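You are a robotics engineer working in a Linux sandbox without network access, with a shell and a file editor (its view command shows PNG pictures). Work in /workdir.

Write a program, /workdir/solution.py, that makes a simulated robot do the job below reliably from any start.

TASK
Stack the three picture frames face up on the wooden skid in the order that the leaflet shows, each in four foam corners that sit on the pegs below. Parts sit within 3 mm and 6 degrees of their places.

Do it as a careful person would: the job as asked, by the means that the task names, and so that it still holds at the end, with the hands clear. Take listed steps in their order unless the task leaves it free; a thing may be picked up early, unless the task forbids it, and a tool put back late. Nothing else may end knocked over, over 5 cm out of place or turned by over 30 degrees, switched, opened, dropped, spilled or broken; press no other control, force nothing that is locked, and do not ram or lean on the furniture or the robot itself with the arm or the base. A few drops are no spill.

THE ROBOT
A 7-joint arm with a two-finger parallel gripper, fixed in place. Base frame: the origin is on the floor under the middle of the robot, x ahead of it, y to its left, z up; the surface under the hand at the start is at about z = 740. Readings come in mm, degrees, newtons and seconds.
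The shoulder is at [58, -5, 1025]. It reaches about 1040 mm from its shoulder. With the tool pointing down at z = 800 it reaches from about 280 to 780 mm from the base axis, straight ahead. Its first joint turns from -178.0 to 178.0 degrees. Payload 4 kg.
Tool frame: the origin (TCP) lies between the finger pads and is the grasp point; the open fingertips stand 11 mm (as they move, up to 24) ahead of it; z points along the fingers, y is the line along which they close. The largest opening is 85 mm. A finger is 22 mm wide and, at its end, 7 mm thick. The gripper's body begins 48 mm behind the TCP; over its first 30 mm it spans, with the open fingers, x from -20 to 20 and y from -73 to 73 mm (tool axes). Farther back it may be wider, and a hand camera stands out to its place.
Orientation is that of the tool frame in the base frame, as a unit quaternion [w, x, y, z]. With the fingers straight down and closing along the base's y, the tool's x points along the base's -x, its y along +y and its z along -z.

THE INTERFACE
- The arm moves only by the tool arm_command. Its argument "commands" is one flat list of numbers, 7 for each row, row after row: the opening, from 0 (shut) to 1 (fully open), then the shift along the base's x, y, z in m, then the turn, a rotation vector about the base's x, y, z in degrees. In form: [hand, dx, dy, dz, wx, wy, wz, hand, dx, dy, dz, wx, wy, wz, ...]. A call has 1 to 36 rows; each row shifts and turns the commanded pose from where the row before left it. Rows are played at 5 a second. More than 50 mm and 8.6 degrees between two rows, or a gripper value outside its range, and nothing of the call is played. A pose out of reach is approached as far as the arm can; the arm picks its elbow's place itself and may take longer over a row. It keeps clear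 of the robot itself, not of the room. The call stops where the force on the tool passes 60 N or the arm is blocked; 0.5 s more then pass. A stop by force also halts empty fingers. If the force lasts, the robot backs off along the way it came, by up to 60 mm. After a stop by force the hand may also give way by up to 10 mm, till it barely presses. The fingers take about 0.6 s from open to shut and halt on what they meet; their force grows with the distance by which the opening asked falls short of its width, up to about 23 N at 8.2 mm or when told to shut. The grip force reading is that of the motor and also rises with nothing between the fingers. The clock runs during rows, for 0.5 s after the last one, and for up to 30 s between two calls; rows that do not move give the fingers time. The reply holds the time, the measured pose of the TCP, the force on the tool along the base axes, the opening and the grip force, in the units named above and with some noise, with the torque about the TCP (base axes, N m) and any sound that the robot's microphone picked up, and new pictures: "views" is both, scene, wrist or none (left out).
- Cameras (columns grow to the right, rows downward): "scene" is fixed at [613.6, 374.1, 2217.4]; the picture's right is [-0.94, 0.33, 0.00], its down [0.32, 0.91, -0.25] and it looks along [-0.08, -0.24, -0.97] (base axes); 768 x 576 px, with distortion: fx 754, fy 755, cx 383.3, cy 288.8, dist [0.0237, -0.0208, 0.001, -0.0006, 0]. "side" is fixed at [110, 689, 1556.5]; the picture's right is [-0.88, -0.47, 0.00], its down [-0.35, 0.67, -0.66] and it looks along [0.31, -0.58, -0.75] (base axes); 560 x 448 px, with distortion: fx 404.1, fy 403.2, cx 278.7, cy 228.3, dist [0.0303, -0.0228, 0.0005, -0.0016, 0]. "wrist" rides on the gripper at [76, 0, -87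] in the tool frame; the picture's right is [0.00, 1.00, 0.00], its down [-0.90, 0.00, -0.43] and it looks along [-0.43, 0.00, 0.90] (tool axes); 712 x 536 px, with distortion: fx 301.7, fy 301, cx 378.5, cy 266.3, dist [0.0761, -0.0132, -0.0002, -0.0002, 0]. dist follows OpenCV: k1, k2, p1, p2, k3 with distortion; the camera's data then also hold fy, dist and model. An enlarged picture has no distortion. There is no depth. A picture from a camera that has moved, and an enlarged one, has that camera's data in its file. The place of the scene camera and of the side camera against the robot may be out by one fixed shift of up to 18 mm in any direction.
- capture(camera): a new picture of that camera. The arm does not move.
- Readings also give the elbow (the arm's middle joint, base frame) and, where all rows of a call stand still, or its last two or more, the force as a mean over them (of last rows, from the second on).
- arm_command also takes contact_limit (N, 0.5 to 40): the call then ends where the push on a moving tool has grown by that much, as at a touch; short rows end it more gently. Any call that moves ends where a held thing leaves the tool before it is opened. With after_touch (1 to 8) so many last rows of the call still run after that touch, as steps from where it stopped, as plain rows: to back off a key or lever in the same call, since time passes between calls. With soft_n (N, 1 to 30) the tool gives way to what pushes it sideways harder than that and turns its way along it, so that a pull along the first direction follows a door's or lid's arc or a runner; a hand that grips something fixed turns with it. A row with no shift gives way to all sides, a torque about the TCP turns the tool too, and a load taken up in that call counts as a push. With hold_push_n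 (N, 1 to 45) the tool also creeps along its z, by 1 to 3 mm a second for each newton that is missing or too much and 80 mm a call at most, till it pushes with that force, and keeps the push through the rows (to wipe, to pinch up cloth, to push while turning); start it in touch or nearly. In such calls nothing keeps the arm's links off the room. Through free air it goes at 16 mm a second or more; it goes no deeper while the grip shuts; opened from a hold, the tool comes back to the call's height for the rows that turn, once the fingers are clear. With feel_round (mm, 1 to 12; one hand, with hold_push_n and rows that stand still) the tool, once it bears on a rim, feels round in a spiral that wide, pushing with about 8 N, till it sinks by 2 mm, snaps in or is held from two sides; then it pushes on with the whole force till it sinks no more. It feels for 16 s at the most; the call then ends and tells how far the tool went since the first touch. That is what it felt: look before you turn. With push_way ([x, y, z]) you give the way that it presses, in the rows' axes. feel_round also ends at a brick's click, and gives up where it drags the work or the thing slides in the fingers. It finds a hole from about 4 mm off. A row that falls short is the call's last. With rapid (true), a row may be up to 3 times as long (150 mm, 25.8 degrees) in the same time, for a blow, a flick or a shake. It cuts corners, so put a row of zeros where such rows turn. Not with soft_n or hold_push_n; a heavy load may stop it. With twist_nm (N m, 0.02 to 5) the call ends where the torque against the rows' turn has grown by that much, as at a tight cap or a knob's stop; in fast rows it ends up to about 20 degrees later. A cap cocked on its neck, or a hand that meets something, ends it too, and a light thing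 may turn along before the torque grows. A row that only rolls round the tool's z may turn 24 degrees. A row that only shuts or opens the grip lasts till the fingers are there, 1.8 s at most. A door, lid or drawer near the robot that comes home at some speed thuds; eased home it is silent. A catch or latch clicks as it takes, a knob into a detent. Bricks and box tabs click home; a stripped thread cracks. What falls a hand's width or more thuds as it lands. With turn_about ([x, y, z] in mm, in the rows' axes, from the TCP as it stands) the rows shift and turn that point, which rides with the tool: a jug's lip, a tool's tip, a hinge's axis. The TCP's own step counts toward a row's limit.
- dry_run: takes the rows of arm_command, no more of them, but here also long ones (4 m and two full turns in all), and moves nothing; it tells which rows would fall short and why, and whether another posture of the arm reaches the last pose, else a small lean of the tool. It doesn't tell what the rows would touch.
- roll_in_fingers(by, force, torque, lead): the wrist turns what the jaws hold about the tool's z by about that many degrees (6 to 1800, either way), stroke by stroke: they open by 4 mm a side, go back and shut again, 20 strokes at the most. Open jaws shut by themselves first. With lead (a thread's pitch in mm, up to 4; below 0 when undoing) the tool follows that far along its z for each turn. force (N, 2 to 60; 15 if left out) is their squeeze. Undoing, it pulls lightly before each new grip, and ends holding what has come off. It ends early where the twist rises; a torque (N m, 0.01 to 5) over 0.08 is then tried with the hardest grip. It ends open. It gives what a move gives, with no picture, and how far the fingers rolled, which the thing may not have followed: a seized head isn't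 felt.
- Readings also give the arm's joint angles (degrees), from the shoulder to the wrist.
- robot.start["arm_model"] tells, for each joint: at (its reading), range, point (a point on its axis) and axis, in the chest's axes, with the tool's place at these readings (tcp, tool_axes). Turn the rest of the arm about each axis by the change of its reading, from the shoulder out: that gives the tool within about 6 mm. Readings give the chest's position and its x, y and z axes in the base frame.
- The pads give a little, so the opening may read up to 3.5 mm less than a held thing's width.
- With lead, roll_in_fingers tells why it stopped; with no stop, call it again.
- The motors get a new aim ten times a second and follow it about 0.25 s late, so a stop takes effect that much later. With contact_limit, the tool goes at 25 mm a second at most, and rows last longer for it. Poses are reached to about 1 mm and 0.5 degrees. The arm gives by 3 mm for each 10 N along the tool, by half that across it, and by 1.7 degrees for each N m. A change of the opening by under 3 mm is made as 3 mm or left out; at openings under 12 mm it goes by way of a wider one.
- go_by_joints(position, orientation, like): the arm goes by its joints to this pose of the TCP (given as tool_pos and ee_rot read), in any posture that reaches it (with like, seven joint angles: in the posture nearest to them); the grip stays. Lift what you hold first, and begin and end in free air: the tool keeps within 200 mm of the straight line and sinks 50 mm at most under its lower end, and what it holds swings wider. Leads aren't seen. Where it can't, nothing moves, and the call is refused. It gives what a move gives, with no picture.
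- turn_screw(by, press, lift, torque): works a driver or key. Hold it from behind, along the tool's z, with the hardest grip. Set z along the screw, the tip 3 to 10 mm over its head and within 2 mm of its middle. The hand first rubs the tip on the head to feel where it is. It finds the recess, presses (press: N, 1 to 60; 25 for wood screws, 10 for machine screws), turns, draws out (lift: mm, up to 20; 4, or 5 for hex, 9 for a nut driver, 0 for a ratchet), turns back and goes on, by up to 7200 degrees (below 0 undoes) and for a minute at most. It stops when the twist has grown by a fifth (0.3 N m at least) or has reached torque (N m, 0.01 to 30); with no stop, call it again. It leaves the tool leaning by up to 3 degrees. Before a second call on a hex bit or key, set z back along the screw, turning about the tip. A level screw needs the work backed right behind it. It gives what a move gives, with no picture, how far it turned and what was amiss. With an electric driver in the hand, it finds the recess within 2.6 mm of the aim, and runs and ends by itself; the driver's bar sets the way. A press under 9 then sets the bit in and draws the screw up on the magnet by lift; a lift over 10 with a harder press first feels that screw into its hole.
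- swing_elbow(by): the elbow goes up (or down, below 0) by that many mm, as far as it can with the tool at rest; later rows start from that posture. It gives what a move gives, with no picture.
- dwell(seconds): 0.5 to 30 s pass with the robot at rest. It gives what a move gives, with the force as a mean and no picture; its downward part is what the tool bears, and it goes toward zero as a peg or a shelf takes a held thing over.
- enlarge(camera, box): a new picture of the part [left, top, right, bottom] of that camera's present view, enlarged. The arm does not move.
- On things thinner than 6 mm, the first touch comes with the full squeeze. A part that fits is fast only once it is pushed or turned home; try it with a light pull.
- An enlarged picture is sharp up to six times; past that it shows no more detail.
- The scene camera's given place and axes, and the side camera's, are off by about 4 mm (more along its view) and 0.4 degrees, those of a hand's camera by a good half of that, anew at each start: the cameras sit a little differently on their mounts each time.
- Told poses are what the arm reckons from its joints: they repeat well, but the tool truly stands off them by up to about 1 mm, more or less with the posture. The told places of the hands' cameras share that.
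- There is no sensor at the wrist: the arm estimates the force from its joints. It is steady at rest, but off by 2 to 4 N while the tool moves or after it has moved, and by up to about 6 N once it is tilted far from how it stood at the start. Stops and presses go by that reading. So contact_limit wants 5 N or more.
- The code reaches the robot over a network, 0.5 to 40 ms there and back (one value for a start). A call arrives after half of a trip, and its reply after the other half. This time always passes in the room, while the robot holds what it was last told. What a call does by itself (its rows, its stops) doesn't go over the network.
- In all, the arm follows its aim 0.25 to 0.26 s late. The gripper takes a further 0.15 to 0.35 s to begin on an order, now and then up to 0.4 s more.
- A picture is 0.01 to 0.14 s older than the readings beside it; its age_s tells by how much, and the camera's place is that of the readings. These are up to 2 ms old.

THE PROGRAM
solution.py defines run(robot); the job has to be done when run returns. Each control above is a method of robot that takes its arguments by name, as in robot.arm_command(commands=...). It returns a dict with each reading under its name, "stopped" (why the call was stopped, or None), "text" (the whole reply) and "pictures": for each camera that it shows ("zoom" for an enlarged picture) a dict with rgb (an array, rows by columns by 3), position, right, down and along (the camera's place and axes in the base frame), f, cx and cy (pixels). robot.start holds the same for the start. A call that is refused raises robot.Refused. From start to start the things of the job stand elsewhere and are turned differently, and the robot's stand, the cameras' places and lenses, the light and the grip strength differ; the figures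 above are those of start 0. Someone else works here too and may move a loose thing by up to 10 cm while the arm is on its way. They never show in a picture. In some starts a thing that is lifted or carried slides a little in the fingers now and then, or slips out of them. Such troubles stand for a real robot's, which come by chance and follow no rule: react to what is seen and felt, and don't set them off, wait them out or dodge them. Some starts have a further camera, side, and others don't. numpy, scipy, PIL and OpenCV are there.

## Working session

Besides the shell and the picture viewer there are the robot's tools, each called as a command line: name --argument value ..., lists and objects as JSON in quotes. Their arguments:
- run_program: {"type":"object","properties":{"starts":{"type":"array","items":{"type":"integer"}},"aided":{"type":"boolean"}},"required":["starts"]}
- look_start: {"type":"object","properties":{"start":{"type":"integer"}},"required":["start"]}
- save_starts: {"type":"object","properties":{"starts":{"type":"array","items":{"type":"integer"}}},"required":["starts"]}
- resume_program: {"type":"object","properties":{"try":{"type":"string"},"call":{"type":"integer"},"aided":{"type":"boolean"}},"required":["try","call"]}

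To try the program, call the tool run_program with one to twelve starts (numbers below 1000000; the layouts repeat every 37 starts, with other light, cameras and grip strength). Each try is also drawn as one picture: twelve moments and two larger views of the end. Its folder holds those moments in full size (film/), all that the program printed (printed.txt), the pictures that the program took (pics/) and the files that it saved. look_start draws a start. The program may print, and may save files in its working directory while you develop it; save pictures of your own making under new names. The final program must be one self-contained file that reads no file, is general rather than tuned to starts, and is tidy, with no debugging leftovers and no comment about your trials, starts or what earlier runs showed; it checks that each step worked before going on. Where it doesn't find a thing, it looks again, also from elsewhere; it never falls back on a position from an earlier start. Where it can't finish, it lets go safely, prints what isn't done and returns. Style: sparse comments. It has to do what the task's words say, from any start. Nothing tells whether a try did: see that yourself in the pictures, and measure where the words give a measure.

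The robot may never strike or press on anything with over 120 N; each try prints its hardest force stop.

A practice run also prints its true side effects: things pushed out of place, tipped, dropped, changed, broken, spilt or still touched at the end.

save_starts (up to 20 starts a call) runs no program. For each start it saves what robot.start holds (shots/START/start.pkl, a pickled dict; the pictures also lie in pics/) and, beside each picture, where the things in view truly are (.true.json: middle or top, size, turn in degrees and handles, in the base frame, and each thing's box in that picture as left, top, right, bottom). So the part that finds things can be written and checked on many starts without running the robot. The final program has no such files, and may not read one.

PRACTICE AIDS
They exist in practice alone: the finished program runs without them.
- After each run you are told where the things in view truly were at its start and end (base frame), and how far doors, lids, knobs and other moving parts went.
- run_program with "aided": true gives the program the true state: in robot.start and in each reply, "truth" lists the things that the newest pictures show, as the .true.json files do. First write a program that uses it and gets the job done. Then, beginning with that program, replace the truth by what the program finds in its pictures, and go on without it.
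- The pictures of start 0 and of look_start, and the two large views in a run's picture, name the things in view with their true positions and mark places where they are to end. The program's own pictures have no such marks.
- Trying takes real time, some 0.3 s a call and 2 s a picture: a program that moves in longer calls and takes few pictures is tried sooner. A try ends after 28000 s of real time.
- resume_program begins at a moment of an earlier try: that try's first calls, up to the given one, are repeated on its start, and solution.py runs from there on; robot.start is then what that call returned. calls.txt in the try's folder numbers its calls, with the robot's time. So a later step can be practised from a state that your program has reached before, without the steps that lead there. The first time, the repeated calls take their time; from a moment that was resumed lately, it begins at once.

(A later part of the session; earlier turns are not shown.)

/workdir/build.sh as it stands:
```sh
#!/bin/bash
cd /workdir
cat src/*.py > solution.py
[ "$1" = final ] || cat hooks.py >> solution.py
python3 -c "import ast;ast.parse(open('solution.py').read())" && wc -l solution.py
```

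```bash
cd /workdir && sed -n 231,446p src/g_bench.py
```

```text
    def wide_search(self, view, shape, height, span, least):
        guesses = turned(pose(p=[*view.eye[:2], height]), range(0, 180, 3))
        for score, T in search(view, shape, guesses, span, 3.0, 4):
            if score > least and within_reach(T[:3, 3]):
                yield refine(view, shape, T, (8, 4, 2), (10, 10, 3, 2, 2, 5))

    def find_skid(self, view, span):
        for rough in self.wide_search(view, SKID, TABLE + SKID_HEIGHT, span, 0.5):
            close = self.arm.zoom(padded(apply(rough.T, SKID.vertices), 10))
            fit = refine(close, SKID, rough.T, (8, 4, 2, 1.5), (10, 10, 4, 1, 1, 5))
            if fit.support > 0.55 and fit.share > 0.6:
                self.stack = Thing(SKID, fit.T, "skid")
                return

    def measure_stack(self, view):
        """Finds the stack at or near its last place; returns whether it did."""
        shape, options = self.stack.shape, dict(slack=(8, 8, 1, 0.2, 0.2, 4), others=self.screens(self.stack))
        fit = refine(view, shape, levelled(self.stack.T), (5, 2.5, 1.5), **options)
        if fit.support < 0.55:
            found = search(view, shape, turned(levelled(self.stack.T), range(-90, 90, 3)), 130, 3.0, 4)
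            fit = max([fit] + [refine(view, shape, T, (8, 4, 2, 1.5), **options) for _, T in found],
                      key=lambda fit: fit.share * (fit.support - 0.25))
        if fit.support < 0.37 or fit.share < 0.08:
            return False
        self.stack.T = fit.T
        return True

    def find_frames(self, view, span):
        for fit in self.wide_search(view, FRAME, TABLE + BOARD, span, 0.62):
            if fit.support > 0.35 and all(thing.doubt or norm((fit.T - thing.T)[:2, 3]) > 15 for thing in self.loose):
                self.admit(view, fit, 0)

    def is_unexplained(self, view, spot):
        backdrops = [thing.posed for thing in (self.stack, self.leaflet) if thing]
        return (within_reach(spot) and view.sees(spot[None], self.screens())[0]
                and view.sees(in_line(view.eye, spot, [TABLE + BOARD]), backdrops)[0]
                and all(thing.doubt or norm((thing.centre - spot)[:2]) > 32 for thing in self.named("corner"))
                and foam_share(view, padded(spot[None], 5)) > 0.4)

    def find_corner(self, view, spot):
        guesses = turned(pose(p=[*spot[:2], TABLE + BOARD / 2]), range(0, 360, 10))
        score, T = search(view, CORNER, guesses, 26, 2.0, 1)[0]
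        if score < 0.36:
            return False
        close = self.arm.zoom(padded(apply(T, CORNER.vertices), 15))
        fit = fits_near(close, CORNER, turned(T, range(0, 360, 10)), 10, 1.5, self.screens())[0]
        return fit.support > 0.6 and self.admit(close, fit, int(fit.support < 0.67 or fit.share < 0.45))

    def find_tumbled(self, view, spots):
        """Searches for missing parts that lie any way up, on the stack or on the table."""
        table = np.array([TABLE + BOARD / 2])
        if self.stack and view.sees(padded(self.stack.centre[None], 50)).any():
            levels = np.arange(self.stack.T[2, 3], self.stack.bounds[:, 2].max(), CORNER_HEIGHT)
            parts = [(part.shape, self.stack.T @ part.T) for part in self.placed]
            parts += [thing.posed for thing in self.named("corner") if not thing.doubt]
            for patch in foam_patches(view, self.stack.T, parts)[:2]:
                self.inspect(CORNER, patch, levels, 22, least=0.5)
            self.inspect(FRAME, self.stack.centre, levels, 110)
        for spot in [spot for spot in spots if not len(self.ground) or self.off_ground(spot) < 90][:3]:
            self.inspect(CORNER, spot, table, 26)
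        self.inspect(FRAME, view.eye + view.camera[:3, 2], table, 150)

    def inspect(self, shape, point, levels, span, least=0.58):
        """Looks closely for a missing part on one of the levels, where the line of sight to a point meets it."""
        if set(self.missing()) & set(["corner"] if shape is CORNER else COLOURS):
            middles = in_line((self.arm.tool @ self.arm.mount)[:3, 3], point, levels + 20)
            view = self.arm.zoom(padded(middles, span + shape.radius))
            for fit in tumbled_fits(view, shape, middles - 20 * UP, span, self.screens()):
                if is_convincing(fit, least) and self.admit(view, fit, 1):
                    return

    def locate(self, thing):
        """Measures a loose part anew. Doubt ends when two views agree, and a part that stays in doubt is struck off."""
        view = self.arm.zoom(padded(thing.bounds, 15))
        shape, others = thing.shape, self.screens(thing)
        turns = range(0, 360, 10) if shape is CORNER else range(-15, 16, 3)
        fit = fits_near(view, shape, turned(thing.T, turns, shape.middle), 16, 2.0, others)[0]
        if thing.doubt or fit.support < 0.62:
            place = np.array([*thing.centre[:2], thing.bounds[:, 2].min()])
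            fit = max(fit, tumbled_fits(view, shape, [place], 16, others)[0], key=merit)
        found = is_convincing(fit, 0.55) and name_by_colour(view, shape, fit.T, others) == thing.name
        thing.doubt = 0 if found and (not thing.doubt or agree(shape, thing.T, fit.T)) else thing.doubt + 1
        if found:
            thing.T, thing.seen_from = fit.T, self.arm.tool
        if thing.doubt > 3:
            self.loose.remove(thing)

    def survey(self):
        """Sweeps over the table, again and from other places, till nothing is missing."""
        for sweep, (radius, height, rolls) in enumerate(((480, 1150, (90, 60)), (600, 1150, (-90, -60)),
                                                         (380, 1150, (60, 90)), (680, 1130, (0, 30)))):
            bearings = list(np.arange(-120, 121, 24) + 8 * sweep)
            while self.missing():
                here = bearing(self.arm.tool[:3, 3])
                things = [thing for thing in (*self.loose, self.stack) if thing and not thing.doubt]
                known = [bearing(point) for point in [*self.ground, *(thing.centre for thing in things)]] or [here]
                beyond = 30 + 6 * sweep
                ahead = [a for a in bearings if min(known) - beyond <= a <= max(known) + beyond]
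                if not ahead:
                    break
                azimuth = min(ahead, key=lambda a: abs(a - here) + abs(a - np.median(known)) / 2)
                bearings.remove(azimuth)
                eye = at_bearing(azimuth, radius, height)
                if self.look_from(at_bearing(azimuth, radius + 40 * sweep, TABLE), [eye], rolls):
                    self.scan(thorough=sweep > 0)

    def look_around(self, place):
        """Searches for what is missing or in doubt, first round a place and the stack and then everywhere."""
        offsets = [(0, 0), (-110, 0), (0, 130), (90, 0), (0, -130)]
        for turn in range(6):
            if not self.missing():
                return
            spots = [*(thing.centre for thing in self.doubtful()[::-1]), np.r_[place[:2], TABLE], self.stack.centre]
            spot = spots[turn % len(spots)]
            eyes = eyes_over(spot, 1110, [offsets[self.searches % len(offsets)], (-160, 0), (-260, 0)])
            rolls = (-1) ** self.searches * np.array([90, 45, -90, -45, 0])
            self.searches += 1
            if self.look_from(spot, eyes, rolls):
                self.scan(thorough=True)
        self.survey()

    def stack_views(self):
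        """Goes from one viewpoint over the stack to the next and measures the stack, even if it has been moved."""
        for offset in ((0, 0), (-40, 90), (-40, -90), (-90, 0)):
            centre = self.stack.centre
            eyes = eyes_over(centre, centre[2] + 330, [offset])
            if self.look_from(centre, eyes) and self.measure_stack(self.arm.look()):
                yield

    def find_stack(self):
        for _ in self.stack_views():
            return
        raise DeadEnd("the skid cannot be found")

    def check_stack(self):
        """Whether the placed parts are still in their places; it takes several views to rule one out."""
        suspects, against = self.placed, collections.Counter()
        for _ in self.stack_views():
            view = self.arm.zoom(padded(self.stack.bounds, 10))
            for part in suspects:
                seat = self.stack.T @ part.T
                others = [(other.shape, self.stack.T @ other.T) for other in self.placed if other is not part]
                fit = refine(view, part.shape, seat, (4, 2, 1.5), (3, 3, 1.5, 2, 2, 4),
                             self.screens(self.stack) + others)
                if fit.share > 0.3:
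                    against[part] += 1 if fit.support < 0.4 or gap_between(part.shape, fit.T, seat) > 4.5 else -9
            suspects = [part for part in suspects if against[part] > 0]
            if not suspects:
                return True
        if not against:
            raise DeadEnd("the skid cannot be found")
        astray = [part for part in suspects if against[part] > 1]
        for part in astray:
            part.doubt = 1
        if astray:
            self.loosen(astray)
        return not astray

    def calibrate(self):
        """Finds how the camera really sits on the hand, and corrects what it has measured so far."""
        views, tools = [], []
        centre = self.stack.T[:3, 3]
        for roll in (90, 0, -90):
            if self.look_from(centre, eyes_over(centre, centre[2] + 330, ((0, 0), (-60, 0), (-120, 0))), [roll]):
                views.append(self.arm.zoom(padded(self.stack.bounds, 15)))
                tools.append(self.arm.tool)
        if len(views) > 1:
            mount, skid, support = fit_mount(views, tools, self.arm.mount, self.stack.T)
            if support > 0.55:
                for thing in (*self.loose, self.leaflet):
                    thing.T = thing.seen_from @ mount @ inverse(thing.seen_from @ self.arm.mount) @ thing.T
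                self.arm.mount, self.stack.T = mount, skid
                return True
        return False

    def read_leaflet(self):
        """The frames' colours from the bottom up."""
        behind = bearing(self.stack.T[:3, 3])
        for turn, height in itertools.product((0, 20, -20, 45, -45), (1210, 1270)):
            azimuth = behind + turn
            target = self.leaflet.centre if self.leaflet else at_bearing(azimuth, 760, TABLE + 130)
            if not self.look_from(target, [at_bearing(azimuth, radius, height) for radius in (370, 420)]):
                continue
            view = self.arm.look()
            facing = pose(rot("z", azimuth), at_bearing(azimuth, 700, TABLE))
            guesses = turned(facing, sorted(np.arange(-50, 51, 2.5), key=abs))
            T = search(view, LEAFLET, guesses, 240, 6.0, 1)[0][1]
            fit = refine(view, LEAFLET, T, (16, 8, 4, 2), (20, 20, 3, 0.5, 1, 5), axes=T[:3, :3])
            if fit.support < 0.6 or fit.share < 0.6:
                continue
            self.leaflet = Thing(LEAFLET, fit.T, "leaflet", seen_from=self.arm.tool)
            patches = [step_patch(fit.T, *step) for step in LEAFLET_STEPS]
            close = self.arm.zoom(np.vstack(patches))
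            order = [ink_colour(close, patch) for patch in patches]
            if set(order) == set(COLOURS):
                return order
        raise Trouble("the leaflet could not be read")

    def measure_held(self, view):
        """Updates the held part's pose in the hand; returns how far it had slid, or None if it is unclear."""
        shape, tool = self.held.shape, self.arm.tool
        before = tool @ self.in_hand
        options = dict(slack=(6, 2, 6, 4, 8, 4), axes=tool[:3, :3], soft=self.grasp.soft)
        fit = refine(view, shape, before, (4, 2, 1), **options)
        if fit.support < 0.62:
            grip = pose(p=(0, 0, finger_reach(self.grasp.width) - 11))
            slides = [tool @ grip @ pose(rot("y", angle), (x, 0, z)) @ inverse(grip) @ self.in_hand
                      for angle in (0, -12, 12, -25, 25) for x in (0, -7, 7) for z in (0, 7)]
            fit = max((refine(view, shape, T, (5, 3, 1), **options) for T in slides), key=lambda fit: fit.support)
        if fit.support < 0.45:
            return None
        self.in_hand = inverse(tool) @ fit.T
        return gap_between(shape, fit.T, before)
```

```bash
cd /workdir && cat src/h_job.py && cat hooks.py
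```

```text
# ---------------------------------------------------------------- the job

LIFT, HOVER = 60.0, 54.0
TOUCH = 6.0
STEEPEST = 58.0
PATIENCE = 10

Plan = collections.namedtuple("Plan", "grasp tool slot helps")


def hover_over(seat, in_hand, shape):
    """The tool pose from which one picture shows both the held part and its seat."""
    tool = seat @ inverse(in_hand)
    return shifted(tool, HOVER * UP - (45 if shape is CORNER else 25) * unit(tool[:3, 0] * [1, 1, 0]))


def next_rest(shape, in_hand, width):
    """The best side on which the hand can set down a part that it holds like this."""
    for down, turns in RESTS[shape]:
        tool = resting(shape, down, np.zeros(3)) @ inverse(in_hand)
        if lean_of(tool) <= STEEPEST and apply(tool, hand_shape(round(width)).points)[:, 2].min() > 0:
            return down, turns, lean_of(tool)
    return None, 3, 0


def are_alike(A, B):
    step = difference(A, B)
    return norm(step[:3]) < 12 and norm(step[3:]) < 25


class Job(Lookout):
    def options(self, thing, slots):
        """Grasps within reach, the best first. One without a slot serves to put the part down in a better way."""
        found = []
        turns = nearest_rest(*thing.posed)[1]
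        for grasp in GRASPS[thing.shape]:
            tool = thing.T @ grasp.tool
            if lean_of(tool) > STEEPEST or joints_for(tool) is None:
                continue
            cost = (sum(map(strain, [*way_out(tool)[::2], shifted(tool, LIFT * UP)]))
                    + grasp.cost + lean_of(tool) / 6 + norm(difference(self.arm.tool, tool)[3:]) / 120
                    + 8 * sum(are_alike(tool, tried) for tried in thing.tried_grips))
            in_hand = inverse(grasp.tool)
            if lean_of(grasp.tool) <= 21:
                for slot in slots:
                    seat = self.stack.T @ slot
                    total = cost + strain(seat @ grasp.tool) + strain(hover_over(seat, in_hand, thing.shape))
                    found.append((total, Plan(grasp, tool, slot, True)))
            _, after, lean = next_rest(thing.shape, in_hand, grasp.width)
            helps = after < max(turns, 1)
            found.append((cost + 60 - 40 * helps + 20 * after + (lean / 20) ** 2, Plan(grasp, tool, None, helps)))
        return [plan for cost, plan in sorted(found, key=lambda item: item[0]) if cost < np.inf]

    def can_seat(self, part, grasp, in_hand, seat):
        wide, shut = hand_shape(round(grasp.opening)).points, hand_shape(round(grasp.width)).points
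        others = self.obstacles(part)
        return (self.room(seat @ inverse(in_hand), wide, others) > 1.5
                and self.room(hover_over(seat, in_hand, part.shape), shut, others) > 8)

    def is_clear(self, thing, plan):
        grasp, tool, slot, _ = plan
        wide, shut = hand_shape(round(grasp.opening)).points, hand_shape(round(grasp.width)).points
        others = self.obstacles(thing)
        return (apply(tool, shut)[:, 2].min() > thing.bounds[:, 2].min() + 1.5
                and all(self.room(stop, wide, [thing.posed, *others]) > 2.5 for stop in way_out(tool))
                and self.room(shifted(tool, LIFT * UP), shut, others) > 2.5
                and (slot is None or self.can_seat(thing, grasp, inverse(grasp.tool), self.stack.T @ slot)))

    def plan(self, thing, slots):
        points = apply(thing.T, thing.shape.points)
        if any(clearance(points + up * UP, self.obstacles(thing, self.leaflet)) < -5 for up in (15, 30, 45)):
            return None
        return next((plan for plan in self.options(thing, slots) if self.is_clear(thing, plan)), None)

    def choose(self, name, slots):
        """The next part to pick up, its plan and the slots it is wanted for. Strays on the stack come first."""
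        strays = sorted(filter(self.is_on_stack, self.loose), key=lambda thing: -thing.centre[2])
        for thing in strays:
            wanted = slots if len(strays) == 1 and thing.name == name else []
            if plan := self.plan(thing, wanted):
                return thing, plan, wanted
        if strays and self.placed:
            self.loosen(self.placed[-1:])
            return self.choose(name, [])
        things = strays or sorted(self.named(name), key=lambda thing: (thing.doubt, len(thing.tried_grips),
                                                                       norm(thing.centre - self.stack.centre)))
        for thing in things:
            if plan := self.plan(thing, slots):
                return thing, plan, slots
        for thing in things:
            thing.doubt = max(thing.doubt, 1)
        raise DeadEnd(f"no {title(name)} can be taken")

    def fetch(self, name, slots):
        """Picks up a part; returns the slot that it is held for, if any."""
        thing, plan, slots = self.choose(name, slots)
        for _ in range(4):
            aim = plan.tool
            try:
                self.arm.set_opening(plan.grasp.opening)
                self.travel(way_out(aim)[-1])
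                self.scan()
                if thing in self.loose:
                    self.locate(thing)
                if thing.doubt or thing not in self.loose:
                    raise Trouble(f"the {title(thing.name)} is not where it was")
                plan = self.plan(thing, slots)
            finally:
                thing.tried_grips.append(aim)
            if not plan:
                break
            step = difference(self.arm.tool, way_out(plan.tool)[-1])
            if norm(step[:3]) < 30 and norm(step[3:]) < 20:
                self.take(thing, plan.grasp, plan.tool)
                return plan.slot
        raise Trouble(f"the {title(thing.name)} cannot be taken as it lies")

    def take(self, thing, grasp, tool):
        self.arm.asked = grasp.opening
        self.move(way_out(tool)[-1:])
        self.move(way_out(tool)[1::-1], pace=5, contact_limit=TOUCH)
        if norm(difference(self.arm.tool, tool)[:3]) < 5:
            self.arm.set_opening(grasp.width + 4)
            self.arm.set_opening(grasp.grip)
            if self.arm.is_gripping() and abs(self.arm.opening - grasp.width) < 3.5:
                over = self.stack.bounds[:, 2].max() + 20 - thing.bounds[:, 2].min() if self.is_on_stack(thing) else 0
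                self.loose.remove(thing)
                self.held, self.grasp, self.in_hand = thing, grasp, inverse(grasp.tool)
                thing.tried_grips = []
                self.move([shifted(self.arm.tool, max(LIFT, over) * UP)], pace=20)
                return
            self.arm.set_opening(grasp.opening)
        thing.doubt = 1
        self.move(way_out(self.arm.tool)[1:], pace=15)
        raise Trouble(f"the grip on the {title(thing.name)} failed")

    def held_bounds(self):
        return apply(self.arm.tool @ self.in_hand, self.held.shape.vertices)

    def find_seat(self, slot):
        """Measures the held part and what it is to sit on; returns its pose when seated."""
        shape = self.held.shape
        wide = self.arm.look()
        close = wide if shape is FRAME else self.arm.zoom(
            padded(np.vstack([self.held_bounds(), apply(self.stack.T @ slot, shape.vertices)]), 8))
        if self.measure_held(close) is None:
            raise Trouble(f"the {title(self.held.name)} cannot be made out in the hand")
        before = self.stack.T
        if not self.measure_stack(wide) or gap_between(SKID, before, self.stack.T) > 8:
            return None
        if shape is FRAME:
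            return self.stack.T @ slot
        below, place = (SKID, pose()) if slot[2, 3] == 0 else (CORNER, shifted(slot, -CORNER_HEIGHT * UP))
        fit = refine(close, below, self.stack.T @ place, (2, 1), (1.5, 1.5, 0.7, 0.2, 0.2, 1), self.screens())
        if fit.share > 0.1 and fit.support < 0.4:
            raise Trouble("the corner's seat does not look as it should")
        return fit.T @ inverse(place) @ slot

    def insert(self, slot):
        """Seats the held part; returns the tool pose from which it was lined up, and the seat."""
        for offset in ((0, 0), (0, 0), (0, 0), (-1, 0), (1, 0), (0, 1), (0, -1), (0, 0)):
            if not self.can_seat(self.held, self.grasp, self.in_hand, self.stack.T @ slot):
                break
            hover = hover_over(self.stack.T @ slot, self.in_hand, self.held.shape)
            self.travel(hover)
            seat = self.find_seat(slot)
            if seat is None:
                self.find_stack()
            elif (gap_between(self.held.shape, hover, hover_over(seat, self.in_hand, self.held.shape)) < 15
                  and self.can_seat(self.held, self.grasp, self.in_hand, seat)):
                if self.press_home(shifted(seat, rot("z", heading(hover[:, 0]))[:, :2] @ offset)):
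                    return hover, seat
                self.move([shifted(self.arm.tool, UP * (hover - self.arm.tool)[2, 3])], pace=20)
        raise Trouble(f"the {title(self.held.name)} does not go into its place")

    def press_home(self, seat):
        above = UP * (12 if self.held.shape is CORNER else 28)
        goal = seat @ inverse(self.in_hand)
        self.move([shifted(goal, HOVER * UP)], pace=20)
        if self.move([shifted(goal, above)], pace=5, contact_limit=TOUCH):
            return False
        slid = self.measure_held(self.arm.zoom(padded(self.held_bounds(), 8)))
        if slid is None or slid > 3.5:
            return False
        goal = seat @ inverse(self.in_hand)
        self.arm.settle(shifted(goal, above))
        self.check_hold()
        self.move([shifted(self.arm.tool, -UP * ((self.arm.tool - goal)[2, 3] + 2))], pace=3, contact_limit=TOUCH)
        return (self.arm.tool - goal)[2, 3] < 2.5

    def let_go(self):
        part, self.held = self.held, None
        part.T = self.arm.tool @ self.in_hand
        self.loose.append(part)
        self.arm.set_opening(self.grasp.opening)
        self.move([backed(self.arm.tool, 30), shifted(backed(self.arm.tool, 30), (HOVER - 30) * UP)], pace=15)
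        return part

    def put(self, slot):
        hover, seat = self.insert(slot)
        part = self.let_go()
        self.move([hover])
        view = self.arm.zoom(padded(apply(seat, part.shape.vertices), 10))
        fit = max((refine(view, part.shape, seat, reaches, (3,) * 6, self.screens(part))
                   for reaches in ((2, 1), (5, 2.5, 1))), key=lambda fit: fit.support)
        if fit.support < 0.5 or not sits_at(part.shape, fit.T, seat):
            part.T, part.doubt = fit.T, 1
            raise Trouble(f"the {title(part.name)} does not sit in its place")
        self.add_to_stack(part, slot)

    def free_places(self, radius):
        """Spots with room for a part of that radius among the places where things stood, the handiest first."""
        grid = level_grid(self.stack.centre, 24, 25.0).reshape(-1, 3) + UP * (TABLE + BOARD / 2)
        grid = grid[self.off_ground(grid) < -0.65 * radius]
        obstacles = self.obstacles()
        spare = np.array([clearance(spot[None], obstacles, radius + 60) for spot in grid]) - radius
        cost = norm(grid - self.arm.tool[:3, 3]) + 2 * np.abs(norm((grid - SHOULDER)[:, :2]) - 540) - 6 * spare
        return grid[spare > -25][np.argsort(cost[spare > -25])]

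    def can_rest(self, T):
        """Whether the held part can be left at this pose, and be taken from there to some purpose."""
        shape, wide = self.held.shape, hand_shape(round(self.grasp.opening)).points
        if (clearance(apply(T, shape.points), self.obstacles()) < 15
                or any(self.room(stop, wide, self.obstacles()) < 10 for stop in way_out(T @ inverse(self.in_hand)))):
            return False
        plan = self.plan(Thing(shape, T, self.held.name), [])
        return plan is not None and plan.helps

    def resting_place(self):
        shape = self.held.shape
        down = next_rest(shape, self.in_hand, self.grasp.width)[0] or -(self.arm.tool @ self.in_hand)[2, :3]
        for spot in self.free_places(shape.radius)[:120:2]:
            tools = [T @ inverse(self.in_hand)
                     for T in turned(resting(shape, down, spot), range(0, 360, 20), shape.middle)]
            costs = [sum(map(strain, [*way_out(tool)[::2], shifted(tool, LIFT * UP)]))
                     + norm(difference(self.arm.tool, tool)[3:]) / 200 for tool in tools]
            for index in np.argsort(costs):
                if costs[index] < 3.5 and self.can_rest(tools[index] @ self.in_hand):
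                    return tools[index]
        raise Trouble("there is no free place on the table")

    def set_down(self):
        """Puts the held part on a free spot."""
        for _ in range(4):
            tool = self.resting_place()
            self.travel(shifted(tool, LIFT * UP))
            self.scan()
            slid = self.measure_held(self.arm.zoom(padded(self.held_bounds(), 8))) or 0
            if slid < 4 and clearance(apply(tool, self.load_points()), self.obstacles()) > 8:
                self.move([shifted(tool, -8 * UP)], pace=5, contact_limit=TOUCH)
                if (self.arm.tool - tool)[2, 3] < 15:
                    self.let_go()
                    return
                self.rise(LIFT)
        raise Trouble(f"the {title(self.held.name)} cannot be put down")

    def take_stock(self):
        """After a setback: finds what is missing and checks the stack."""
        place = self.arm.tool[:3, 3]
        self.rise(60)
        self.arm.set_opening(WIDE_OPEN)
        self.look_around(place)
        if not self.check_stack():
            self.look_around(self.stack.centre)
        self.loose = [thing for thing in self.loose if not thing.doubt or thing.name in self.missing()]

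    def prepare(self):
        """Finds all things; returns the steps, each a part's name and the slots that suit it."""
        here = bearing(self.arm.tool[:3, 3])
        self.arm.follow([shifted(self.arm.tool, UP * max(0, 1070 - self.arm.tool[2, 3]))])
        self.arm.go_by_joints(self.arm.viewpoint(at_bearing(here, 480, TABLE), at_bearing(here, 480, 1150), here + 90))
        self.survey()
        if not self.stack:
            raise Trouble("the skid was not found")
        self.ground = np.vstack([thing.bounds[:, :2] for thing in (*self.loose, self.stack) if not thing.doubt])
        steps = []
        for level, colour in enumerate(self.read_leaflet()):
            steps += [("corner", [slot]) for slot in corner_slots(level)]
            steps.append((colour, turned(frame_slot(level), (0, 180))))
        for _ in range(3):
            if self.calibrate():
                break
            self.find_stack()
        return steps

    def next_step(self, steps):
        """The first step that is not done; a loose part that is seen to sit in its slot counts as placed."""
        for name, slots in steps:
            if any(np.allclose(part.T[:3, 3], slots[0][:3, 3]) for part in self.placed):
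                continue
            seated = [(thing, slot) for thing, slot in itertools.product(self.named(name), slots)
                      if not thing.doubt and sits_at(*thing.posed, self.stack.T @ slot)]
            if not seated:
                return name, slots
            self.add_to_stack(*seated[0])
        return None

    def work(self, steps):
        shaken, furthest, setbacks = False, 0, 0
        for _ in range(6 * len(steps)):
            try:
                if self.held:
                    self.set_down()
                if shaken:
                    self.take_stock()
                    shaken = False
                if step := self.next_step(steps):
                    slot = self.fetch(*step)
                    if slot is not None:
                        self.put(slot)
                elif self.check_stack():
                    return
                else:
                    raise Trouble("a part has left its place")
            except Trouble as trouble:
                print(f"Setback: {trouble}.")
                shaken, setbacks = True, setbacks + (3 if isinstance(trouble, DeadEnd) else 1)
            if len(self.placed) > furthest:
                furthest, setbacks = len(self.placed), 0
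            if setbacks > PATIENCE:
                break
        raise Trouble("there were too many setbacks")

    def stand_down(self):
        """Lets go safely and takes the hand away."""
        if self.held:
            with contextlib.suppress(Trouble):
                self.set_down()
        with contextlib.suppress(Trouble):
            if self.held:
                self.move([shifted(self.arm.tool, UP * (TABLE - self.held_bounds()[:, 2].min()))],
                          pace=5, contact_limit=TOUCH)
                self.let_go()
            self.rise(80)


def run(robot):
    job = Job(Arm(robot))
    try:
        job.work(job.prepare())
        print("Done: the three frames are stacked.")
    except Trouble as trouble:
        job.stand_down()
        left = collections.Counter(PARTS) - collections.Counter(part.name for part in job.placed)
        print(f"Not done: {trouble}. Not in place:", ", ".join(f"{n} x {title(name)}" for name, n in left.items()))


# ================================================================ DEV HOOKS
import time, pickle, traceback, sys, os, re
np.set_printoptions(suppress=True, precision=1, linewidth=200)
_log = None
_S = {"n": 0, "arm": None, "calls": 0, "t0": time.time(), "clock": 0, "aided": False, "count": collections.Counter()}
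def L(*a):
    global _log
    if _log is None: _log = open("log.txt", "w")
    print(f"[{_S['calls']:3d} {_S['clock']:6.1f} {time.process_time():5.0f}]", *a, file=_log, flush=True)
def ps(T): return f"{T[:3,3]} yaw {heading(T[:,0]):.1f} tilt {tilt_of(T):.1f}"
class _Robot:
    def __init__(s, r): s.r = r; s.start = r.start; s.Refused = r.Refused
    def __getattr__(s, name):
        f = getattr(s.r, name)
        def call(**k):
            try: out = f(**k)
            except s.r.Refused as e:
                L("REFUSED", name, e); raise
            _S["calls"] += 1; _S["clock"] = out.get("clock", _S["clock"]); _S["truth"] = out.get("truth")
            if name not in ("capture", "enlarge"):
                extra = [l for l in out["text"].split("\n") if l and not any(l.startswith(x) for x in ("clock", "tool_pos", "ee_rot", "contact_f", "wrist_t", "opening", "grip_f", "joint a", "elbow", "chest", "mean f", "truth"))]
                L("  .", name[:5], len(k.get("commands", [])) // 7, np.array(out["tool_pos"]), "F", out["contact_force"], "op", out["opening"], out["grip_force"], np.array(out["joint angles"]).round().astype(int), " | ".join(extra)[:170])
            return out
        return call
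_view_of = Arm.view_of
def view_of(s, picture):
    v = _view_of(s, picture); _S["n"] += 1; v.n = _S["n"]
    pic = {k: x for k, x in picture.items() if k != "rgb"}
    pic["png"] = cv2.imencode(".jpg", v.rgb, [cv2.IMWRITE_JPEG_QUALITY, 97, cv2.IMWRITE_JPEG_SAMPLING_FACTOR, cv2.IMWRITE_JPEG_SAMPLING_FACTOR_444])[1]
    j = _S.get("job")
    st = dict(loose=[(t.name, t.T) for t in j.loose], placed=[(t.name, t.T) for t in j.placed], stack=j.stack and j.stack.T, leaflet=j.leaflet and j.leaflet.T, held=j.held and j.held.name, in_hand=j.in_hand, width=j.grasp and j.grasp.width, ground=j.ground)
    pickle.dump(dict(pic=pic, camera=v.camera, tool=s.tool, opening=s.opening, mount=s.mount, state=st, call=_S["calls"], truth=_S.get("truth")), open(f"v{v.n:03d}.pkl", "wb"))
    return v
Arm.view_of = view_of
_refine = refine
def refine(view, shape, T, *a, **k):
    F = _refine(view, shape, T, *a, **k)
    who = sys._getframe(1).f_code.co_name
    if who not in ("<listcomp>", "<genexpr>", "fits_near"):
        L("   fit", who, "v", view.n, f"sup {F.support:.2f} share {F.share:.2f}", ps(F.T), "d", difference(T, F.T))
    return F
_fits_near = fits_near
def fits_near(view, shape, guesses, *a, **k):
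    Fs = _fits_near(view, shape, guesses, *a, **k); F = Fs[0]
    L("   best", sys._getframe(1).f_code.co_name, "v", view.n, "C" if shape is CORNER else "F", f"sup {F.support:.2f} share {F.share:.2f}", ps(F.T))
    return Fs
_fit_mount = fit_mount
def fit_mount(views, tools, mount, skid):
    r = _fit_mount(views, tools, mount, skid); L("   mount", np.round(difference(mount, r[0]), 2).tolist(), ps(r[1]), round(r[2], 2)); return r
def _show(x):
    if isinstance(x, Thing): return f"<{x.name}{'?'*x.doubt} {ps(x.T)}>"
    if isinstance(x, Plan): return f"<plan w{x.grasp.width} o{x.grasp.opening} c{x.grasp.cost:.1f} lean {lean_of(x.tool):.0f} roll {to_polar(x.tool)[3]:.0f} slot {None if x.slot is None else x.slot[:3,3]}>"
    if isinstance(x, np.ndarray): return ps(x) if x.shape == (4, 4) else str(x)
    if isinstance(x, (list, tuple)): return "[" + ", ".join(_show(y) for y in x[:3]) + "]"
    if isinstance(x, Grasp): return f"w{x.width} o{x.opening} c{x.cost:.1f}"
    if isinstance(x, Shape): return 'C' if x is CORNER else 'F'
    if isinstance(x, View): return f"v{x.n}"
    return str(x)
def _wrap(cls, name):
    f = getattr(cls, name)
    def g(s, *a, **k):
        L(">", name, *[_show(x) for x in a]); _S["count"][name] += 1
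        if _S["aided"] and "inject" in globals(): inject(s, name, _S["count"][name], *a)
        before = list(s.loose); doubt = name == 'locate' and a[0].doubt
        try: r = f(s, *a, **k)
        except Trouble as e:
            L("! TROUBLE in", name, e); raise
        if r is not None: L("<", name, _show(r))
        if name == "locate" and (a[0].doubt or doubt): L("  now", _show(a[0]))
        if name == "scan":
            if s.missing() or before != s.loose: L("  missing", dict(s.missing()), "GONE" if any(t not in s.loose for t in before) else "", *[_show(t) for t in before if t not in s.loose], "NEW" if any(t not in before for t in s.loose) else "", *[_show(t) for t in s.loose if t not in before])
        return r
    setattr(cls, name, g)
for _n in "survey scan calibrate read_leaflet choose take put set_down press_home let_go find_stack locate add_to_stack take_stock check_stack look_around loosen stand_down".split():
    if hasattr(Job, _n): _wrap(Job, _n)
_init = Job.__init__
def init(s, *a):
    _init(s, *a); _S["job"] = s
Job.__init__ = init
_print = print
def print(*a, **k):
    if "file" not in k: L("PRINT", *a)
    _print(*a, **k)
_run = run
def run(robot):
    _S["aided"] = "truth" in robot.start; L(os.getcwd(), "aided", _S["aided"])
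    _S["key"] = np.round(robot.start["tool_pos"], 1).tolist(); L("key", _S["key"])
    try: _run(_Robot(robot))
    except Exception:
        print(traceback.format_exc()[-1500:])
    print("calls", _S["calls"], "clock", _S["clock"], "cpu", round(time.process_time()), "real", round(time.time() - _S["t0"]))
```

```bash
cd /workdir && ./build.sh && cat inj_drop.py >> solution.py && python3 -c "import ast;ast.parse(open('solution.py').read())" && diff <(cat src/*.py) <(cat bak/src_06/*.py) && echo same && cat lg.sh
```

```text
1854 solution.py
same
#!/bin/bash
# lg.sh RUN FROMCALL TOCALL : compact log
awk -v a=$2 -v b=$3 '{c=substr($0,2,3)+0; if(c>=a&&c<=b) print}' /workdir/runs/$1/log.txt | sed -E 's/joints allow a turn[^|]*(\| )?//; s/^\[ *([0-9]+) +([0-9.]+) +[0-9]+\]/\1 \2/; s/ +/ /g; s/stopped in row ([0-9]+): the force on the tool changed.*/TOUCH r\1/; s/arm_c/a/' | cut -c1-200
```

run_program --starts '[49,47,52]' --aided true

```text
start 49: the program ran to its end; ended at 1179 s after 540 calls; force stops 0; side effects: none; picture: runs/015_start49/film.png
truly, at the start (base frame, mm): wooden skid middle [423.0, 303.0, 757.0], turned -45.0 degrees; foam stacking corner middle [378.0, 131.0, 759.0], turned -148.0 degrees; foam stacking corner middle [730.0, -40.0, 759.0], turned -120.0 degrees; foam stacking corner middle [878.0, 125.0, 759.0], turned 45.0 degrees; foam stacking corner middle [545.0, 155.0, 765.0], turned -57.0 degrees; black picture frame middle [205.0, 363.0, 754.0], turned -145.0 degrees; foam stacking corner middle [273.0, 237.0, 759.0], turned 93.0 degrees; foam stacking corner middle [578.0, 91.0, 765.0], turned -43.0 degrees; foam stacking corner middle [635.0, 147.0, 765.0], turned -46.0 degrees; foam stacking corner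 middle [554.0, 376.0, 759.0], turned 64.0 degrees; red picture frame middle [268.0, 666.0, 754.0], turned 41.0 degrees; foam stacking corner middle [632.0, -62.0, 762.0], turned -76.0 degrees; foam stacking corner middle [552.0, 17.0, 765.0], turned 17.0 degrees; foam stacking corner middle [863.0, 240.0, 759.0], turned -61.0 degrees; foam stacking corner middle [699.0, 209.0, 765.0], turned 180.0 degrees; gold picture frame middle [111.0, 537.0, 754.0], turned -74.0 degrees
truly, at the end (base frame, mm): wooden skid middle [423.0, 303.0, 757.0], turned -45.0 degrees; foam stacking corner middle [335.0, 317.0, 786.0], turned -45.0 degrees; foam stacking corner middle [334.0, 317.0, 848.0], turned -45.0 degrees; foam stacking corner middle [436.0, 215.0, 848.0], turned 48.0 degrees; foam stacking corner middle [437.0, 215.0, 786.0], turned 46.0 degrees; black picture frame middle [423.0, 305.0, 789.0], turned -45.0 degrees; foam stacking corner middle [409.0, 391.0, 786.0], turned -135.0 degrees; foam stacking corner middle [512.0, 289.0, 817.0], turned 135.0 degrees; foam stacking corner middle [409.0, 392.0, 817.0], turned -135.0 degrees; foam stacking corner middle [511.0, 289.0, 786.0], turned 135.0 degrees; red picture frame middle [422.0, 304.0, 820.0], turned -45.0 degrees; foam stacking corner middle [512.0, 289.0, 848.0], turned 136.0 degrees; foam stacking corner middle [437.0, 215.0, 817.0], turned 48.0 degrees; foam stacking corner middle [409.0, 393.0, 848.0], turned -135.0 degrees; foam stacking corner middle [335.0, 317.0, 817.0], turned -45.0 degrees; gold picture frame middle [422.0, 304.0, 851.0], turned -45.0 degrees
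Setback: the corner slipped out of the fingers.
Setback: the corner slipped out of the fingers.
Setback: the red frame slipped out of the fingers.
Setback: the red frame slipped out of the fingers.
Setback: the corner slipped out of the fingers.
Setback: the gold frame slipped out of the fingers.
Done: the three frames are stacked.
calls 540 clock 1176.2 cpu 404 real 1779

start 47: the program ran to its end; ended at 5138 s after 1916 calls; force stops 0; side effects: fr corner11 on the floor; picture: runs/015_start47/film.png
truly, at the start (base frame, mm): wooden skid middle [373.0, 414.0, 757.0], turned -39.0 degrees; foam stacking corner middle [725.0, 167.0, 762.0], turned -50.0 degrees; foam stacking corner middle [365.0, 124.0, 764.0], turned -3.0 degrees; foam stacking corner middle [233.0, 330.0, 759.0], turned -158.0 degrees; foam stacking corner middle [565.0, 327.0, 765.0], turned -41.0 degrees; black picture frame middle [141.0, 482.0, 754.0], turned 48.0 degrees; foam stacking corner middle [318.0, 224.0, 759.0], turned 136.0 degrees; foam stacking corner middle [514.0, 156.0, 765.0], turned -41.0 degrees; foam stacking corner middle [538.0, 238.0, 765.0], turned 42.0 degrees; foam stacking corner middle [624.0, 273.0, 765.0], turned 46.0 degrees; red picture frame middle [135.0, 733.0, 754.0], turned -26.0 degrees; foam stacking corner middle [521.0, -8.0, 765.0], turned -78.0 degrees; foam stacking corner middle [449.0, 61.0, 765.0], turned -78.0 degrees; foam stacking corner middle [638.0, 141.0, 765.0], turned 143.0 degrees; foam stacking corner middle [682.0, 218.0, 765.0], turned 139.0 degrees; gold picture frame middle [27.0, 585.0, 754.0], turned 48.0 degrees
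truly, at the end (base frame, mm): wooden skid middle [373.0, 415.0, 757.0], turned -39.0 degrees; foam stacking corner middle [351.0, 502.0, 848.0], turned -129.0 degrees; foam stacking corner middle [350.0, 502.0, 817.0], turned -129.0 degrees; foam stacking corner middle [462.0, 410.0, 786.0], turned 141.0 degrees; foam stacking corner middle [284.0, 421.0, 786.0], turned -39.0 degrees; black picture frame middle [373.0, 416.0, 789.0], turned 141.0 degrees; foam stacking corner middle [350.0, 501.0, 786.0], turned -129.0 degrees; foam stacking corner middle [284.0, 422.0, 817.0], turned -39.0 degrees; foam stacking corner middle [396.0, 330.0, 786.0], turned 51.0 degrees; foam stacking corner middle [462.0, 410.0, 817.0], turned 141.0 degrees; red picture frame middle [372.0, 416.0, 820.0], turned -39.0 degrees; foam stacking corner middle [284.0, 422.0, 848.0], turned -39.0 degrees; foam stacking corner middle [396.0, 329.0, 817.0], turned 51.0 degrees; foam stacking corner middle [-147.0, 635.0, 24.0], turned 153.0 degrees; foam stacking corner middle [461.0, 410.0, 848.0], turned 141.0 degrees; gold picture frame middle [27.0, 585.0, 754.0], turned 48.0 degrees
Setback: the corner slipped out of the fingers.
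Setback: the corner slipped out of the fingers.
Setback: the red frame slipped out of the fingers.
Setback: the corner slipped out of the fingers.
Setback: the corner is not where it was.
Setback: the corner is not where it was.
Setback: no corner can be taken.
Setback: the corner is not where it was.
Setback: the corner is not where it was.
Setback: the corner is not where it was.
Setback: the corner is not where it was.
Setback: no corner can be taken.
Not done: there were too many setbacks. Not in place: 1 x gold frame, 1 x corner
calls 1761 clock 5138.3 cpu 2548 real 6901

start 52: the program ran to its end; ended at 1263 s after 611 calls; force stops 0; side effects: none; picture: runs/015_start52/film.png
truly, at the start (base frame, mm): wooden skid middle [494.0, 303.0, 757.0], turned -45.0 degrees; foam stacking corner middle [389.0, 216.0, 759.0], turned 137.0 degrees; foam stacking corner middle [511.0, 34.0, 763.0], turned 102.0 degrees; foam stacking corner middle [576.0, 408.0, 759.0], turned -45.0 degrees; foam stacking corner middle [651.0, 342.0, 759.0], turned 30.0 degrees; black picture frame middle [282.0, 402.0, 754.0], turned 44.0 degrees; foam stacking corner middle [636.0, -9.0, 765.0], turned 59.0 degrees; foam stacking corner middle [649.0, 91.0, 765.0], turned -43.0 degrees; foam stacking corner middle [674.0, 173.0, 765.0], turned 47.0 degrees; foam stacking corner middle [709.0, 272.0, 765.0], turned 180.0 degrees; red picture frame middle [351.0, 577.0, 754.0], turned -46.0 degrees; foam stacking corner middle [961.0, 167.0, 759.0], turned 77.0 degrees; foam stacking corner middle [540.0, 120.0, 765.0], turned -56.0 degrees; foam stacking corner middle [760.0, 145.0, 765.0], turned -20.0 degrees; foam stacking corner middle [747.0, -93.0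, 759.0], turned 40.0 degrees; gold picture frame middle [115.0, 531.0, 754.0], turned -171.0 degrees
truly, at the end (base frame, mm): wooden skid middle [494.0, 303.0, 757.0], turned -45.0 degrees; foam stacking corner middle [479.0, 391.0, 786.0], turned -135.0 degrees; foam stacking corner middle [508.0, 214.0, 817.0], turned 45.0 degrees; foam stacking corner middle [581.0, 289.0, 786.0], turned 135.0 degrees; foam stacking corner middle [406.0, 317.0, 786.0], turned -45.0 degrees; black picture frame middle [494.0, 304.0, 789.0], turned -45.0 degrees; foam stacking corner middle [582.0, 289.0, 848.0], turned 135.0 degrees; foam stacking corner middle [406.0, 317.0, 817.0], turned -45.0 degrees; foam stacking corner middle [479.0, 391.0, 817.0], turned -134.0 degrees; foam stacking corner middle [581.0, 289.0, 817.0], turned 135.0 degrees; red picture frame middle [494.0, 302.0, 820.0], turned -45.0 degrees; foam stacking corner middle [509.0, 214.0, 848.0], turned 45.0 degrees; foam stacking corner middle [508.0, 215.0, 786.0], turned 45.0 degrees; foam stacking corner middle [479.0, 391.0, 848.0], turned -134.0 degrees; foam stacking corner middle [406.0, 318.0, 848.0], turned -45.0 degrees; gold picture frame middle [495.0, 303.0, 851.0], turned -45.0 degrees
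Setback: the black frame slipped out of the fingers.
Setback: the corner slipped out of the fingers.
Setback: the red frame slipped out of the fingers.
Setback: the corner slipped out of the fingers.
Done: the three frames are stacked.
calls 611 clock 1260.7 cpu 350 real 1941
```

```bash
cd /workdir && grep -E "TROUBLE|PRINT|INJECT|loosen|GONE|NEW" runs/015_start47/log.txt | cut -c1-260 | head -80
```

```text
[  2    4.6     1] INJECT plan {8, 9, 2, 11}
[ 10    5.5     6]   missing {'skid': 1, 'black': 1, 'red': 1, 'gold': 1, 'corner': 6}  NEW <corner [724.4 167.2 737.7] yaw -49.5 tilt 7.1> <corner [639.  139.7 741.1] yaw 143.1 tilt 0.7> <corner [366.6 123.4 740.6] yaw -2.7 tilt 9.2> <corner [514.9 153.7 740.
[ 19   19.5    14]   missing {'skid': 1, 'black': 1, 'red': 1, 'gold': 1, 'corner': 1}  NEW <corner [626.  271.2 739.7] yaw 45.8 tilt 0.3> <corner [684.9 216.4 740. ] yaw 139.0 tilt 0.4> <corner [566.9 325.6 740.3] yaw -40.5 tilt 0.1> <corner [318.7 221.2 734.
[ 23   27.0    18]   missing {'black': 1, 'red': 1, 'gold': 1}  NEW <corner [233.8 327.3 734.6] yaw -157.4 tilt 0.5>
[ 27   34.9    21]   missing {'red': 1, 'gold': 1}  NEW <black [143.1 480.2 743.3] yaw 48.1 tilt 0.4>
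[ 29   40.4    23]   missing {}  NEW <gold [ 28.6 585.4 739.5] yaw 48.1 tilt 0.9> <red [135.  730.9 743.7] yaw 154.1 tilt 1.0>
[ 96  148.2    34] INJECT dropped corner level 2 aim [-37.6 -50.9  -0. ]
[ 96  148.2    34] ! TROUBLE in put the corner slipped out of the fingers
[ 96  148.2    34] PRINT Setback: the corner slipped out of the fingers.
[103  156.5    52]   missing {'corner': 1}  NEW <corner? [447.9 445.4 785. ] yaw -35.2 tilt 50.6>
[257  433.1    85] INJECT dropped corner level 8 aim [-67.4  42.6  -0. ]
[257  433.1    85] ! TROUBLE in put the corner slipped out of the fingers
[257  433.1    85] PRINT Setback: the corner slipped out of the fingers.
[262  439.9   107]   missing {'corner': 1}  NEW <corner? [391.5 350.1 796.3] yaw 50.7 tilt 0.3>
[303  544.5   123] INJECT dropped red level 9 aim [40.5 11.3 -0. ]
[303  544.5   123] ! TROUBLE in put the red frame slipped out of the fingers
[303  544.5   123] PRINT Setback: the red frame slipped out of the fingers.
[310  554.3   147]   missing {'red': 1}  NEW <red? [347.7 425.9 833.3] yaw 139.3 tilt 4.1>
[373  703.0   178] INJECT dropped corner level 11 aim [45.  68.4  0. ]
[373  703.0   178] ! TROUBLE in put the corner slipped out of the fingers
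[373  703.0   178] PRINT Setback: the corner slipped out of the fingers.
[471  976.0   301]   missing {'corner': 1}  NEW <corner? [153.6 270.8 768.7] yaw 135.2 tilt 86.8> <corner? [250.2 174.1 756.4] yaw -154.3 tilt 86.9>
[475  992.6   311]   missing {'corner': 1} GONE <corner? [153.6 270.8 768.7] yaw 135.2 tilt 86.8> NEW <corner? [198.1 111.8 745.4] yaw -179.7 tilt 8.1>
[478 1004.7   320]   missing {'corner': 1} GONE <corner? [250.2 174.1 756.4] yaw -154.3 tilt 86.9> <corner? [198.1 111.8 745.4] yaw -179.7 tilt 8.1> 
[489 1036.1   362]   missing {'corner': 1}  NEW <corner? [246.1 -94.  748.7] yaw -85.5 tilt 3.5> <corner? [386.7  22.1 827.5] yaw -21.8 tilt 93.6>
[497 1069.6   388]   missing {'corner': 1} GONE <corner? [246.1 -94.  748.7] yaw -85.5 tilt 3.5> 
[584 1266.6   415]   missing {'corner': 1} GONE <corner?? [386.7  22.1 827.5] yaw -21.8 tilt 93.6> 
[584 1266.6   415] PRINT Setback: the corner is not where it was.
[676 1515.8   527]   missing {'corner': 1}  NEW <corner? [153.5 271.  770.8] yaw 135.2 tilt 86.9> <corner? [246.8 178.1 764.9] yaw 135.5 tilt 87.0>
[681 1532.8   542]   missing {'corner': 1} GONE <corner? [153.5 271.  770.8] yaw 135.2 tilt 86.9> NEW <corner? [308.2 129.7 781.9] yaw 136.3 tilt 75.8>
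[690 1561.4   574]   missing {'corner': 1} GONE <corner? [308.2 129.7 781.9] yaw 136.3 tilt 75.8> 
[696 1587.5   596]   missing {'corner': 1}  NEW <corner? [246.  -93.3 748.5] yaw -85.4 tilt 3.8> <corner? [389.   21.  820.7] yaw -8.4 tilt 93.5>
[704 1617.2   619]   missing {'corner': 1} GONE <corner? [246.  -93.3 748.5] yaw -85.4 tilt 3.8> 
[750 1745.1   645]   missing {'corner': 1} GONE <corner??? [246.8 178.1 764.9] yaw 135.5 tilt 87.0> <corner?? [389.   21.  820.7] yaw -8.4 tilt 93.5> 
[750 1745.1   645] PRINT Setback: the corner is not where it was.
[760 1768.9   676]   missing {'corner': 1}  NEW <corner? [573.5 434.2 794.7] yaw 160.9 tilt 66.7>
[766 1796.9   692]   missing {'corner': 1}  NEW <corner? [556.5 465.6 777. ] yaw -44.5 tilt 61.8>
[772 1842.6   712]   missing {'corner': 1} GONE <corner? [573.5 434.2 794.7] yaw 160.9 tilt 66.7> <corner?? [561.  485.1 786.4] yaw -21.7 tilt 58.3> 
[850 2020.3   788]   missing {'corner': 1}  NEW <corner? [150.1 275.7 787.7] yaw 135.2 tilt 87.1>
[854 2039.0   802]   missing {'corner': 1} GONE <corner? [150.1 275.7 787.7] yaw 135.2 tilt 87.1> 
[857 2055.8   810]   missing {'corner': 1}  NEW <corner? [457.5 -20.3 774.4] yaw -56.9 tilt 73.4>
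[862 2065.8   827]   missing {'corner': 1} GONE <corner? [457.5 -20.3 774.4] yaw -56.9 tilt 73.4> 
[868 2084.1   852]   missing {'corner': 1}  NEW <corner? [245.4 -93.1 747.6] yaw -85.3 tilt 3.6>
[875 2116.9   870]   missing {'corner': 1} GONE <corner? [245.4 -93.1 747.6] yaw -85.3 tilt 3.6> 
[918 2244.5   904] ! TROUBLE in choose no corner can be taken
[918 2244.5   904] PRINT Setback: no corner can be taken.
[942 2330.3   969]   missing {'corner': 1}  NEW <corner? [308.2 152.6 767.3] yaw 127.3 tilt 45.9>
[949 2386.0   996]   missing {'corner': 1} GONE <corner? [308.2 152.6 767.3] yaw 127.3 tilt 45.9> 
[1013 2529.9  1059]   missing {'corner': 1}  NEW <corner? [162.9 262.1 774.4] yaw -144.4 tilt 86.9> <corner? [243.  181.7 762.6] yaw -44.7 tilt 86.9>
[1019 2554.7  1090]   missing {'corner': 1} GONE <corner? [162.9 262.1 774.4] yaw -144.4 tilt 86.9> NEW <corner? [178.7 145.8 785. ] yaw 99.5 tilt 97.5> <corner? [305.5 125.  762.6] yaw 136.0 tilt 76.0>
[1022 2588.0  1101]   missing {'corner': 1} GONE <corner? [243.  181.7 762.6] yaw -44.7 tilt 86.9> <corner? [178.7 145.8 785. ] yaw 99.5 tilt 97.5> 
[1035 2635.0  1155]   missing {'corner': 1} GONE <corner?? [305.5 125.  762.6] yaw 136.0 tilt 76.0> NEW <corner? [386.2  23.4 824.5] yaw 0.4 tilt 93.6>
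[1092 2804.8  1209]   missing {'corner': 1} GONE <corner?? [386.2  23.4 824.5] yaw 0.4 tilt 93.6> 
[1092 2804.8  1209] PRINT Setback: the corner is not where it was.
[1184 3078.8  1355]   missing {'corner': 1}  NEW <corner? [152.9 271.8 774. ] yaw 135.2 tilt 87.0> <corner? [247.1 177.9 766.3] yaw 135.1 tilt 87.0>
[1189 3099.0  1375]   missing {'corner': 1} GONE <corner? [152.9 271.8 774. ] yaw 135.2 tilt 87.0> NEW <corner? [209.2 135.7 776.1] yaw -137.8 tilt 82.4> <corner? [305.3 129.4 773.4] yaw 136.0 tilt 75.8>
[1193 3120.8  1395]   missing {'corner': 1} GONE <corner? [209.2 135.7 776.1] yaw -137.8 tilt 82.4> 
[1207 3198.8  1480]   missing {'corner': 1} GONE <corner?? [305.3 129.4 773.4] yaw 136.0 tilt 75.8> NEW <corner? [245.8 -93.9 748.3] yaw -85.5 tilt 3.9> <corner? [390.9  18.6 824.2] yaw -1.2 tilt 93.6>
[1215 3239.7  1514]   missing {'corner': 1} GONE <corner? [245.8 -93.9 748.3] yaw -85.5 tilt 3.9> 
[1263 3384.5  1543]   missing {'corner': 1} GONE <corner??? [247.1 177.9 766.3] yaw 135.1 tilt 87.0> <corner?? [390.9  18.6 824.2] yaw -1.2 tilt 93.6> 
[1263 3384.5  1543] PRINT Setback: the corner is not where it was.
[1281 3446.9  1599]   missing {'corner': 1}  NEW <corner? [340.3  71.3 805.4] yaw -26.9 tilt 93.8>
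[1289 3495.5  1605]   missing {'corner': 1} GONE <corner? [340.3  71.3 805.4] yaw -26.9 tilt 93.8> 
[1358 3645.2  1667]   missing {'corner': 1}  NEW <corner? [161.4 263.1 767.7] yaw 135.2 tilt 86.9> <corner? [251.  174.  762.6] yaw 135.2 tilt 86.9>
[1363 3669.1  1686]   missing {'corner': 1} GONE <corner? [161.4 263.1 767.7] yaw 135.2 tilt 86.9> NEW <corner? [210.9 144.3 792.9] yaw -145.0 tilt 82.4> <corner? [310.5 123.4 772.5] yaw 137.3 tilt 76.0>
[1367 3691.4  1697]   missing {'corner': 1} GONE <corner? [210.9 144.3 792.9] yaw -145.0 tilt 82.4> 
[1374 3704.7  1733]   missing {'corner': 1}  NEW <corner? [141.7 206.7 765.8] yaw 169.5 tilt 74.7>
[1380 3742.4  1769]   missing {'corner': 1} GONE <corner?? [310.5 123.4 772.5] yaw 137.3 tilt 76.0> NEW <corner? [245.5 -93.  744.9] yaw -85.4 tilt 1.9> <corner? [382.3  27.8 822.4] yaw 21.2 tilt 93.6>
[1388 3786.1  1803]   missing {'corner': 1} GONE <corner? [245.5 -93.  744.9] yaw -85.4 tilt 1.9> 
[1437 3935.3  1864]   missing {'corner': 1} GONE <corner???? [251.  174.  762.6] yaw 135.2 tilt 86.9> 
[1438 3935.3  1871] PRINT Setback: the corner is not where it was.
[1442 3978.5  1874]   missing {'corner': 1} GONE <corner??? [382.3  27.8 822.4] yaw 21.2 tilt 93.6> 
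[1445 3987.3  1892]   missing {'corner': 1} GONE <corner??? [141.7 206.7 765.8] yaw 169.5 tilt 74.7> 
[1528 4235.5  2004]   missing {'corner': 1}  NEW <corner? [164.9 259.3 765. ] yaw -153.2 tilt 87.0> <corner? [244.8 180.1 764.9] yaw 135.2 tilt 87.1>
[1534 4261.2  2047]   missing {'corner': 1} GONE <corner? [164.9 259.3 765. ] yaw -153.2 tilt 87.0> NEW <corner? [178.4 157.7 782.1] yaw 104.9 tilt 97.5>
[1539 4308.2  2072]   missing {'corner': 1} GONE <corner? [178.4 157.7 782.1] yaw 104.9 tilt 97.5> NEW <corner? [452.8 -18.9 767.1] yaw -56.1 tilt 73.5>
[1543 4334.7  2095]   missing {'corner': 1} GONE <corner?? [244.8 180.1 764.9] yaw 135.2 tilt 87.1> <corner? [452.8 -18.9 767.1] yaw -56.1 tilt 73.5> 
[1553 4366.5  2131]   missing {'corner': 1}  NEW <corner? [246.8 -93.4 750.3] yaw -85.4 tilt 3.6> <corner? [386.4  22.8 826.4] yaw -22.7 tilt 93.6>
[1558 4404.6  2167]   missing {'corner': 1} GONE <corner? [246.8 -93.4 750.3] yaw -85.4 tilt 3.6> 
[1604 4554.9  2200]   missing {'corner': 1} GONE <corner?? [386.4  22.8 826.4] yaw -22.7 tilt 93.6> 
```

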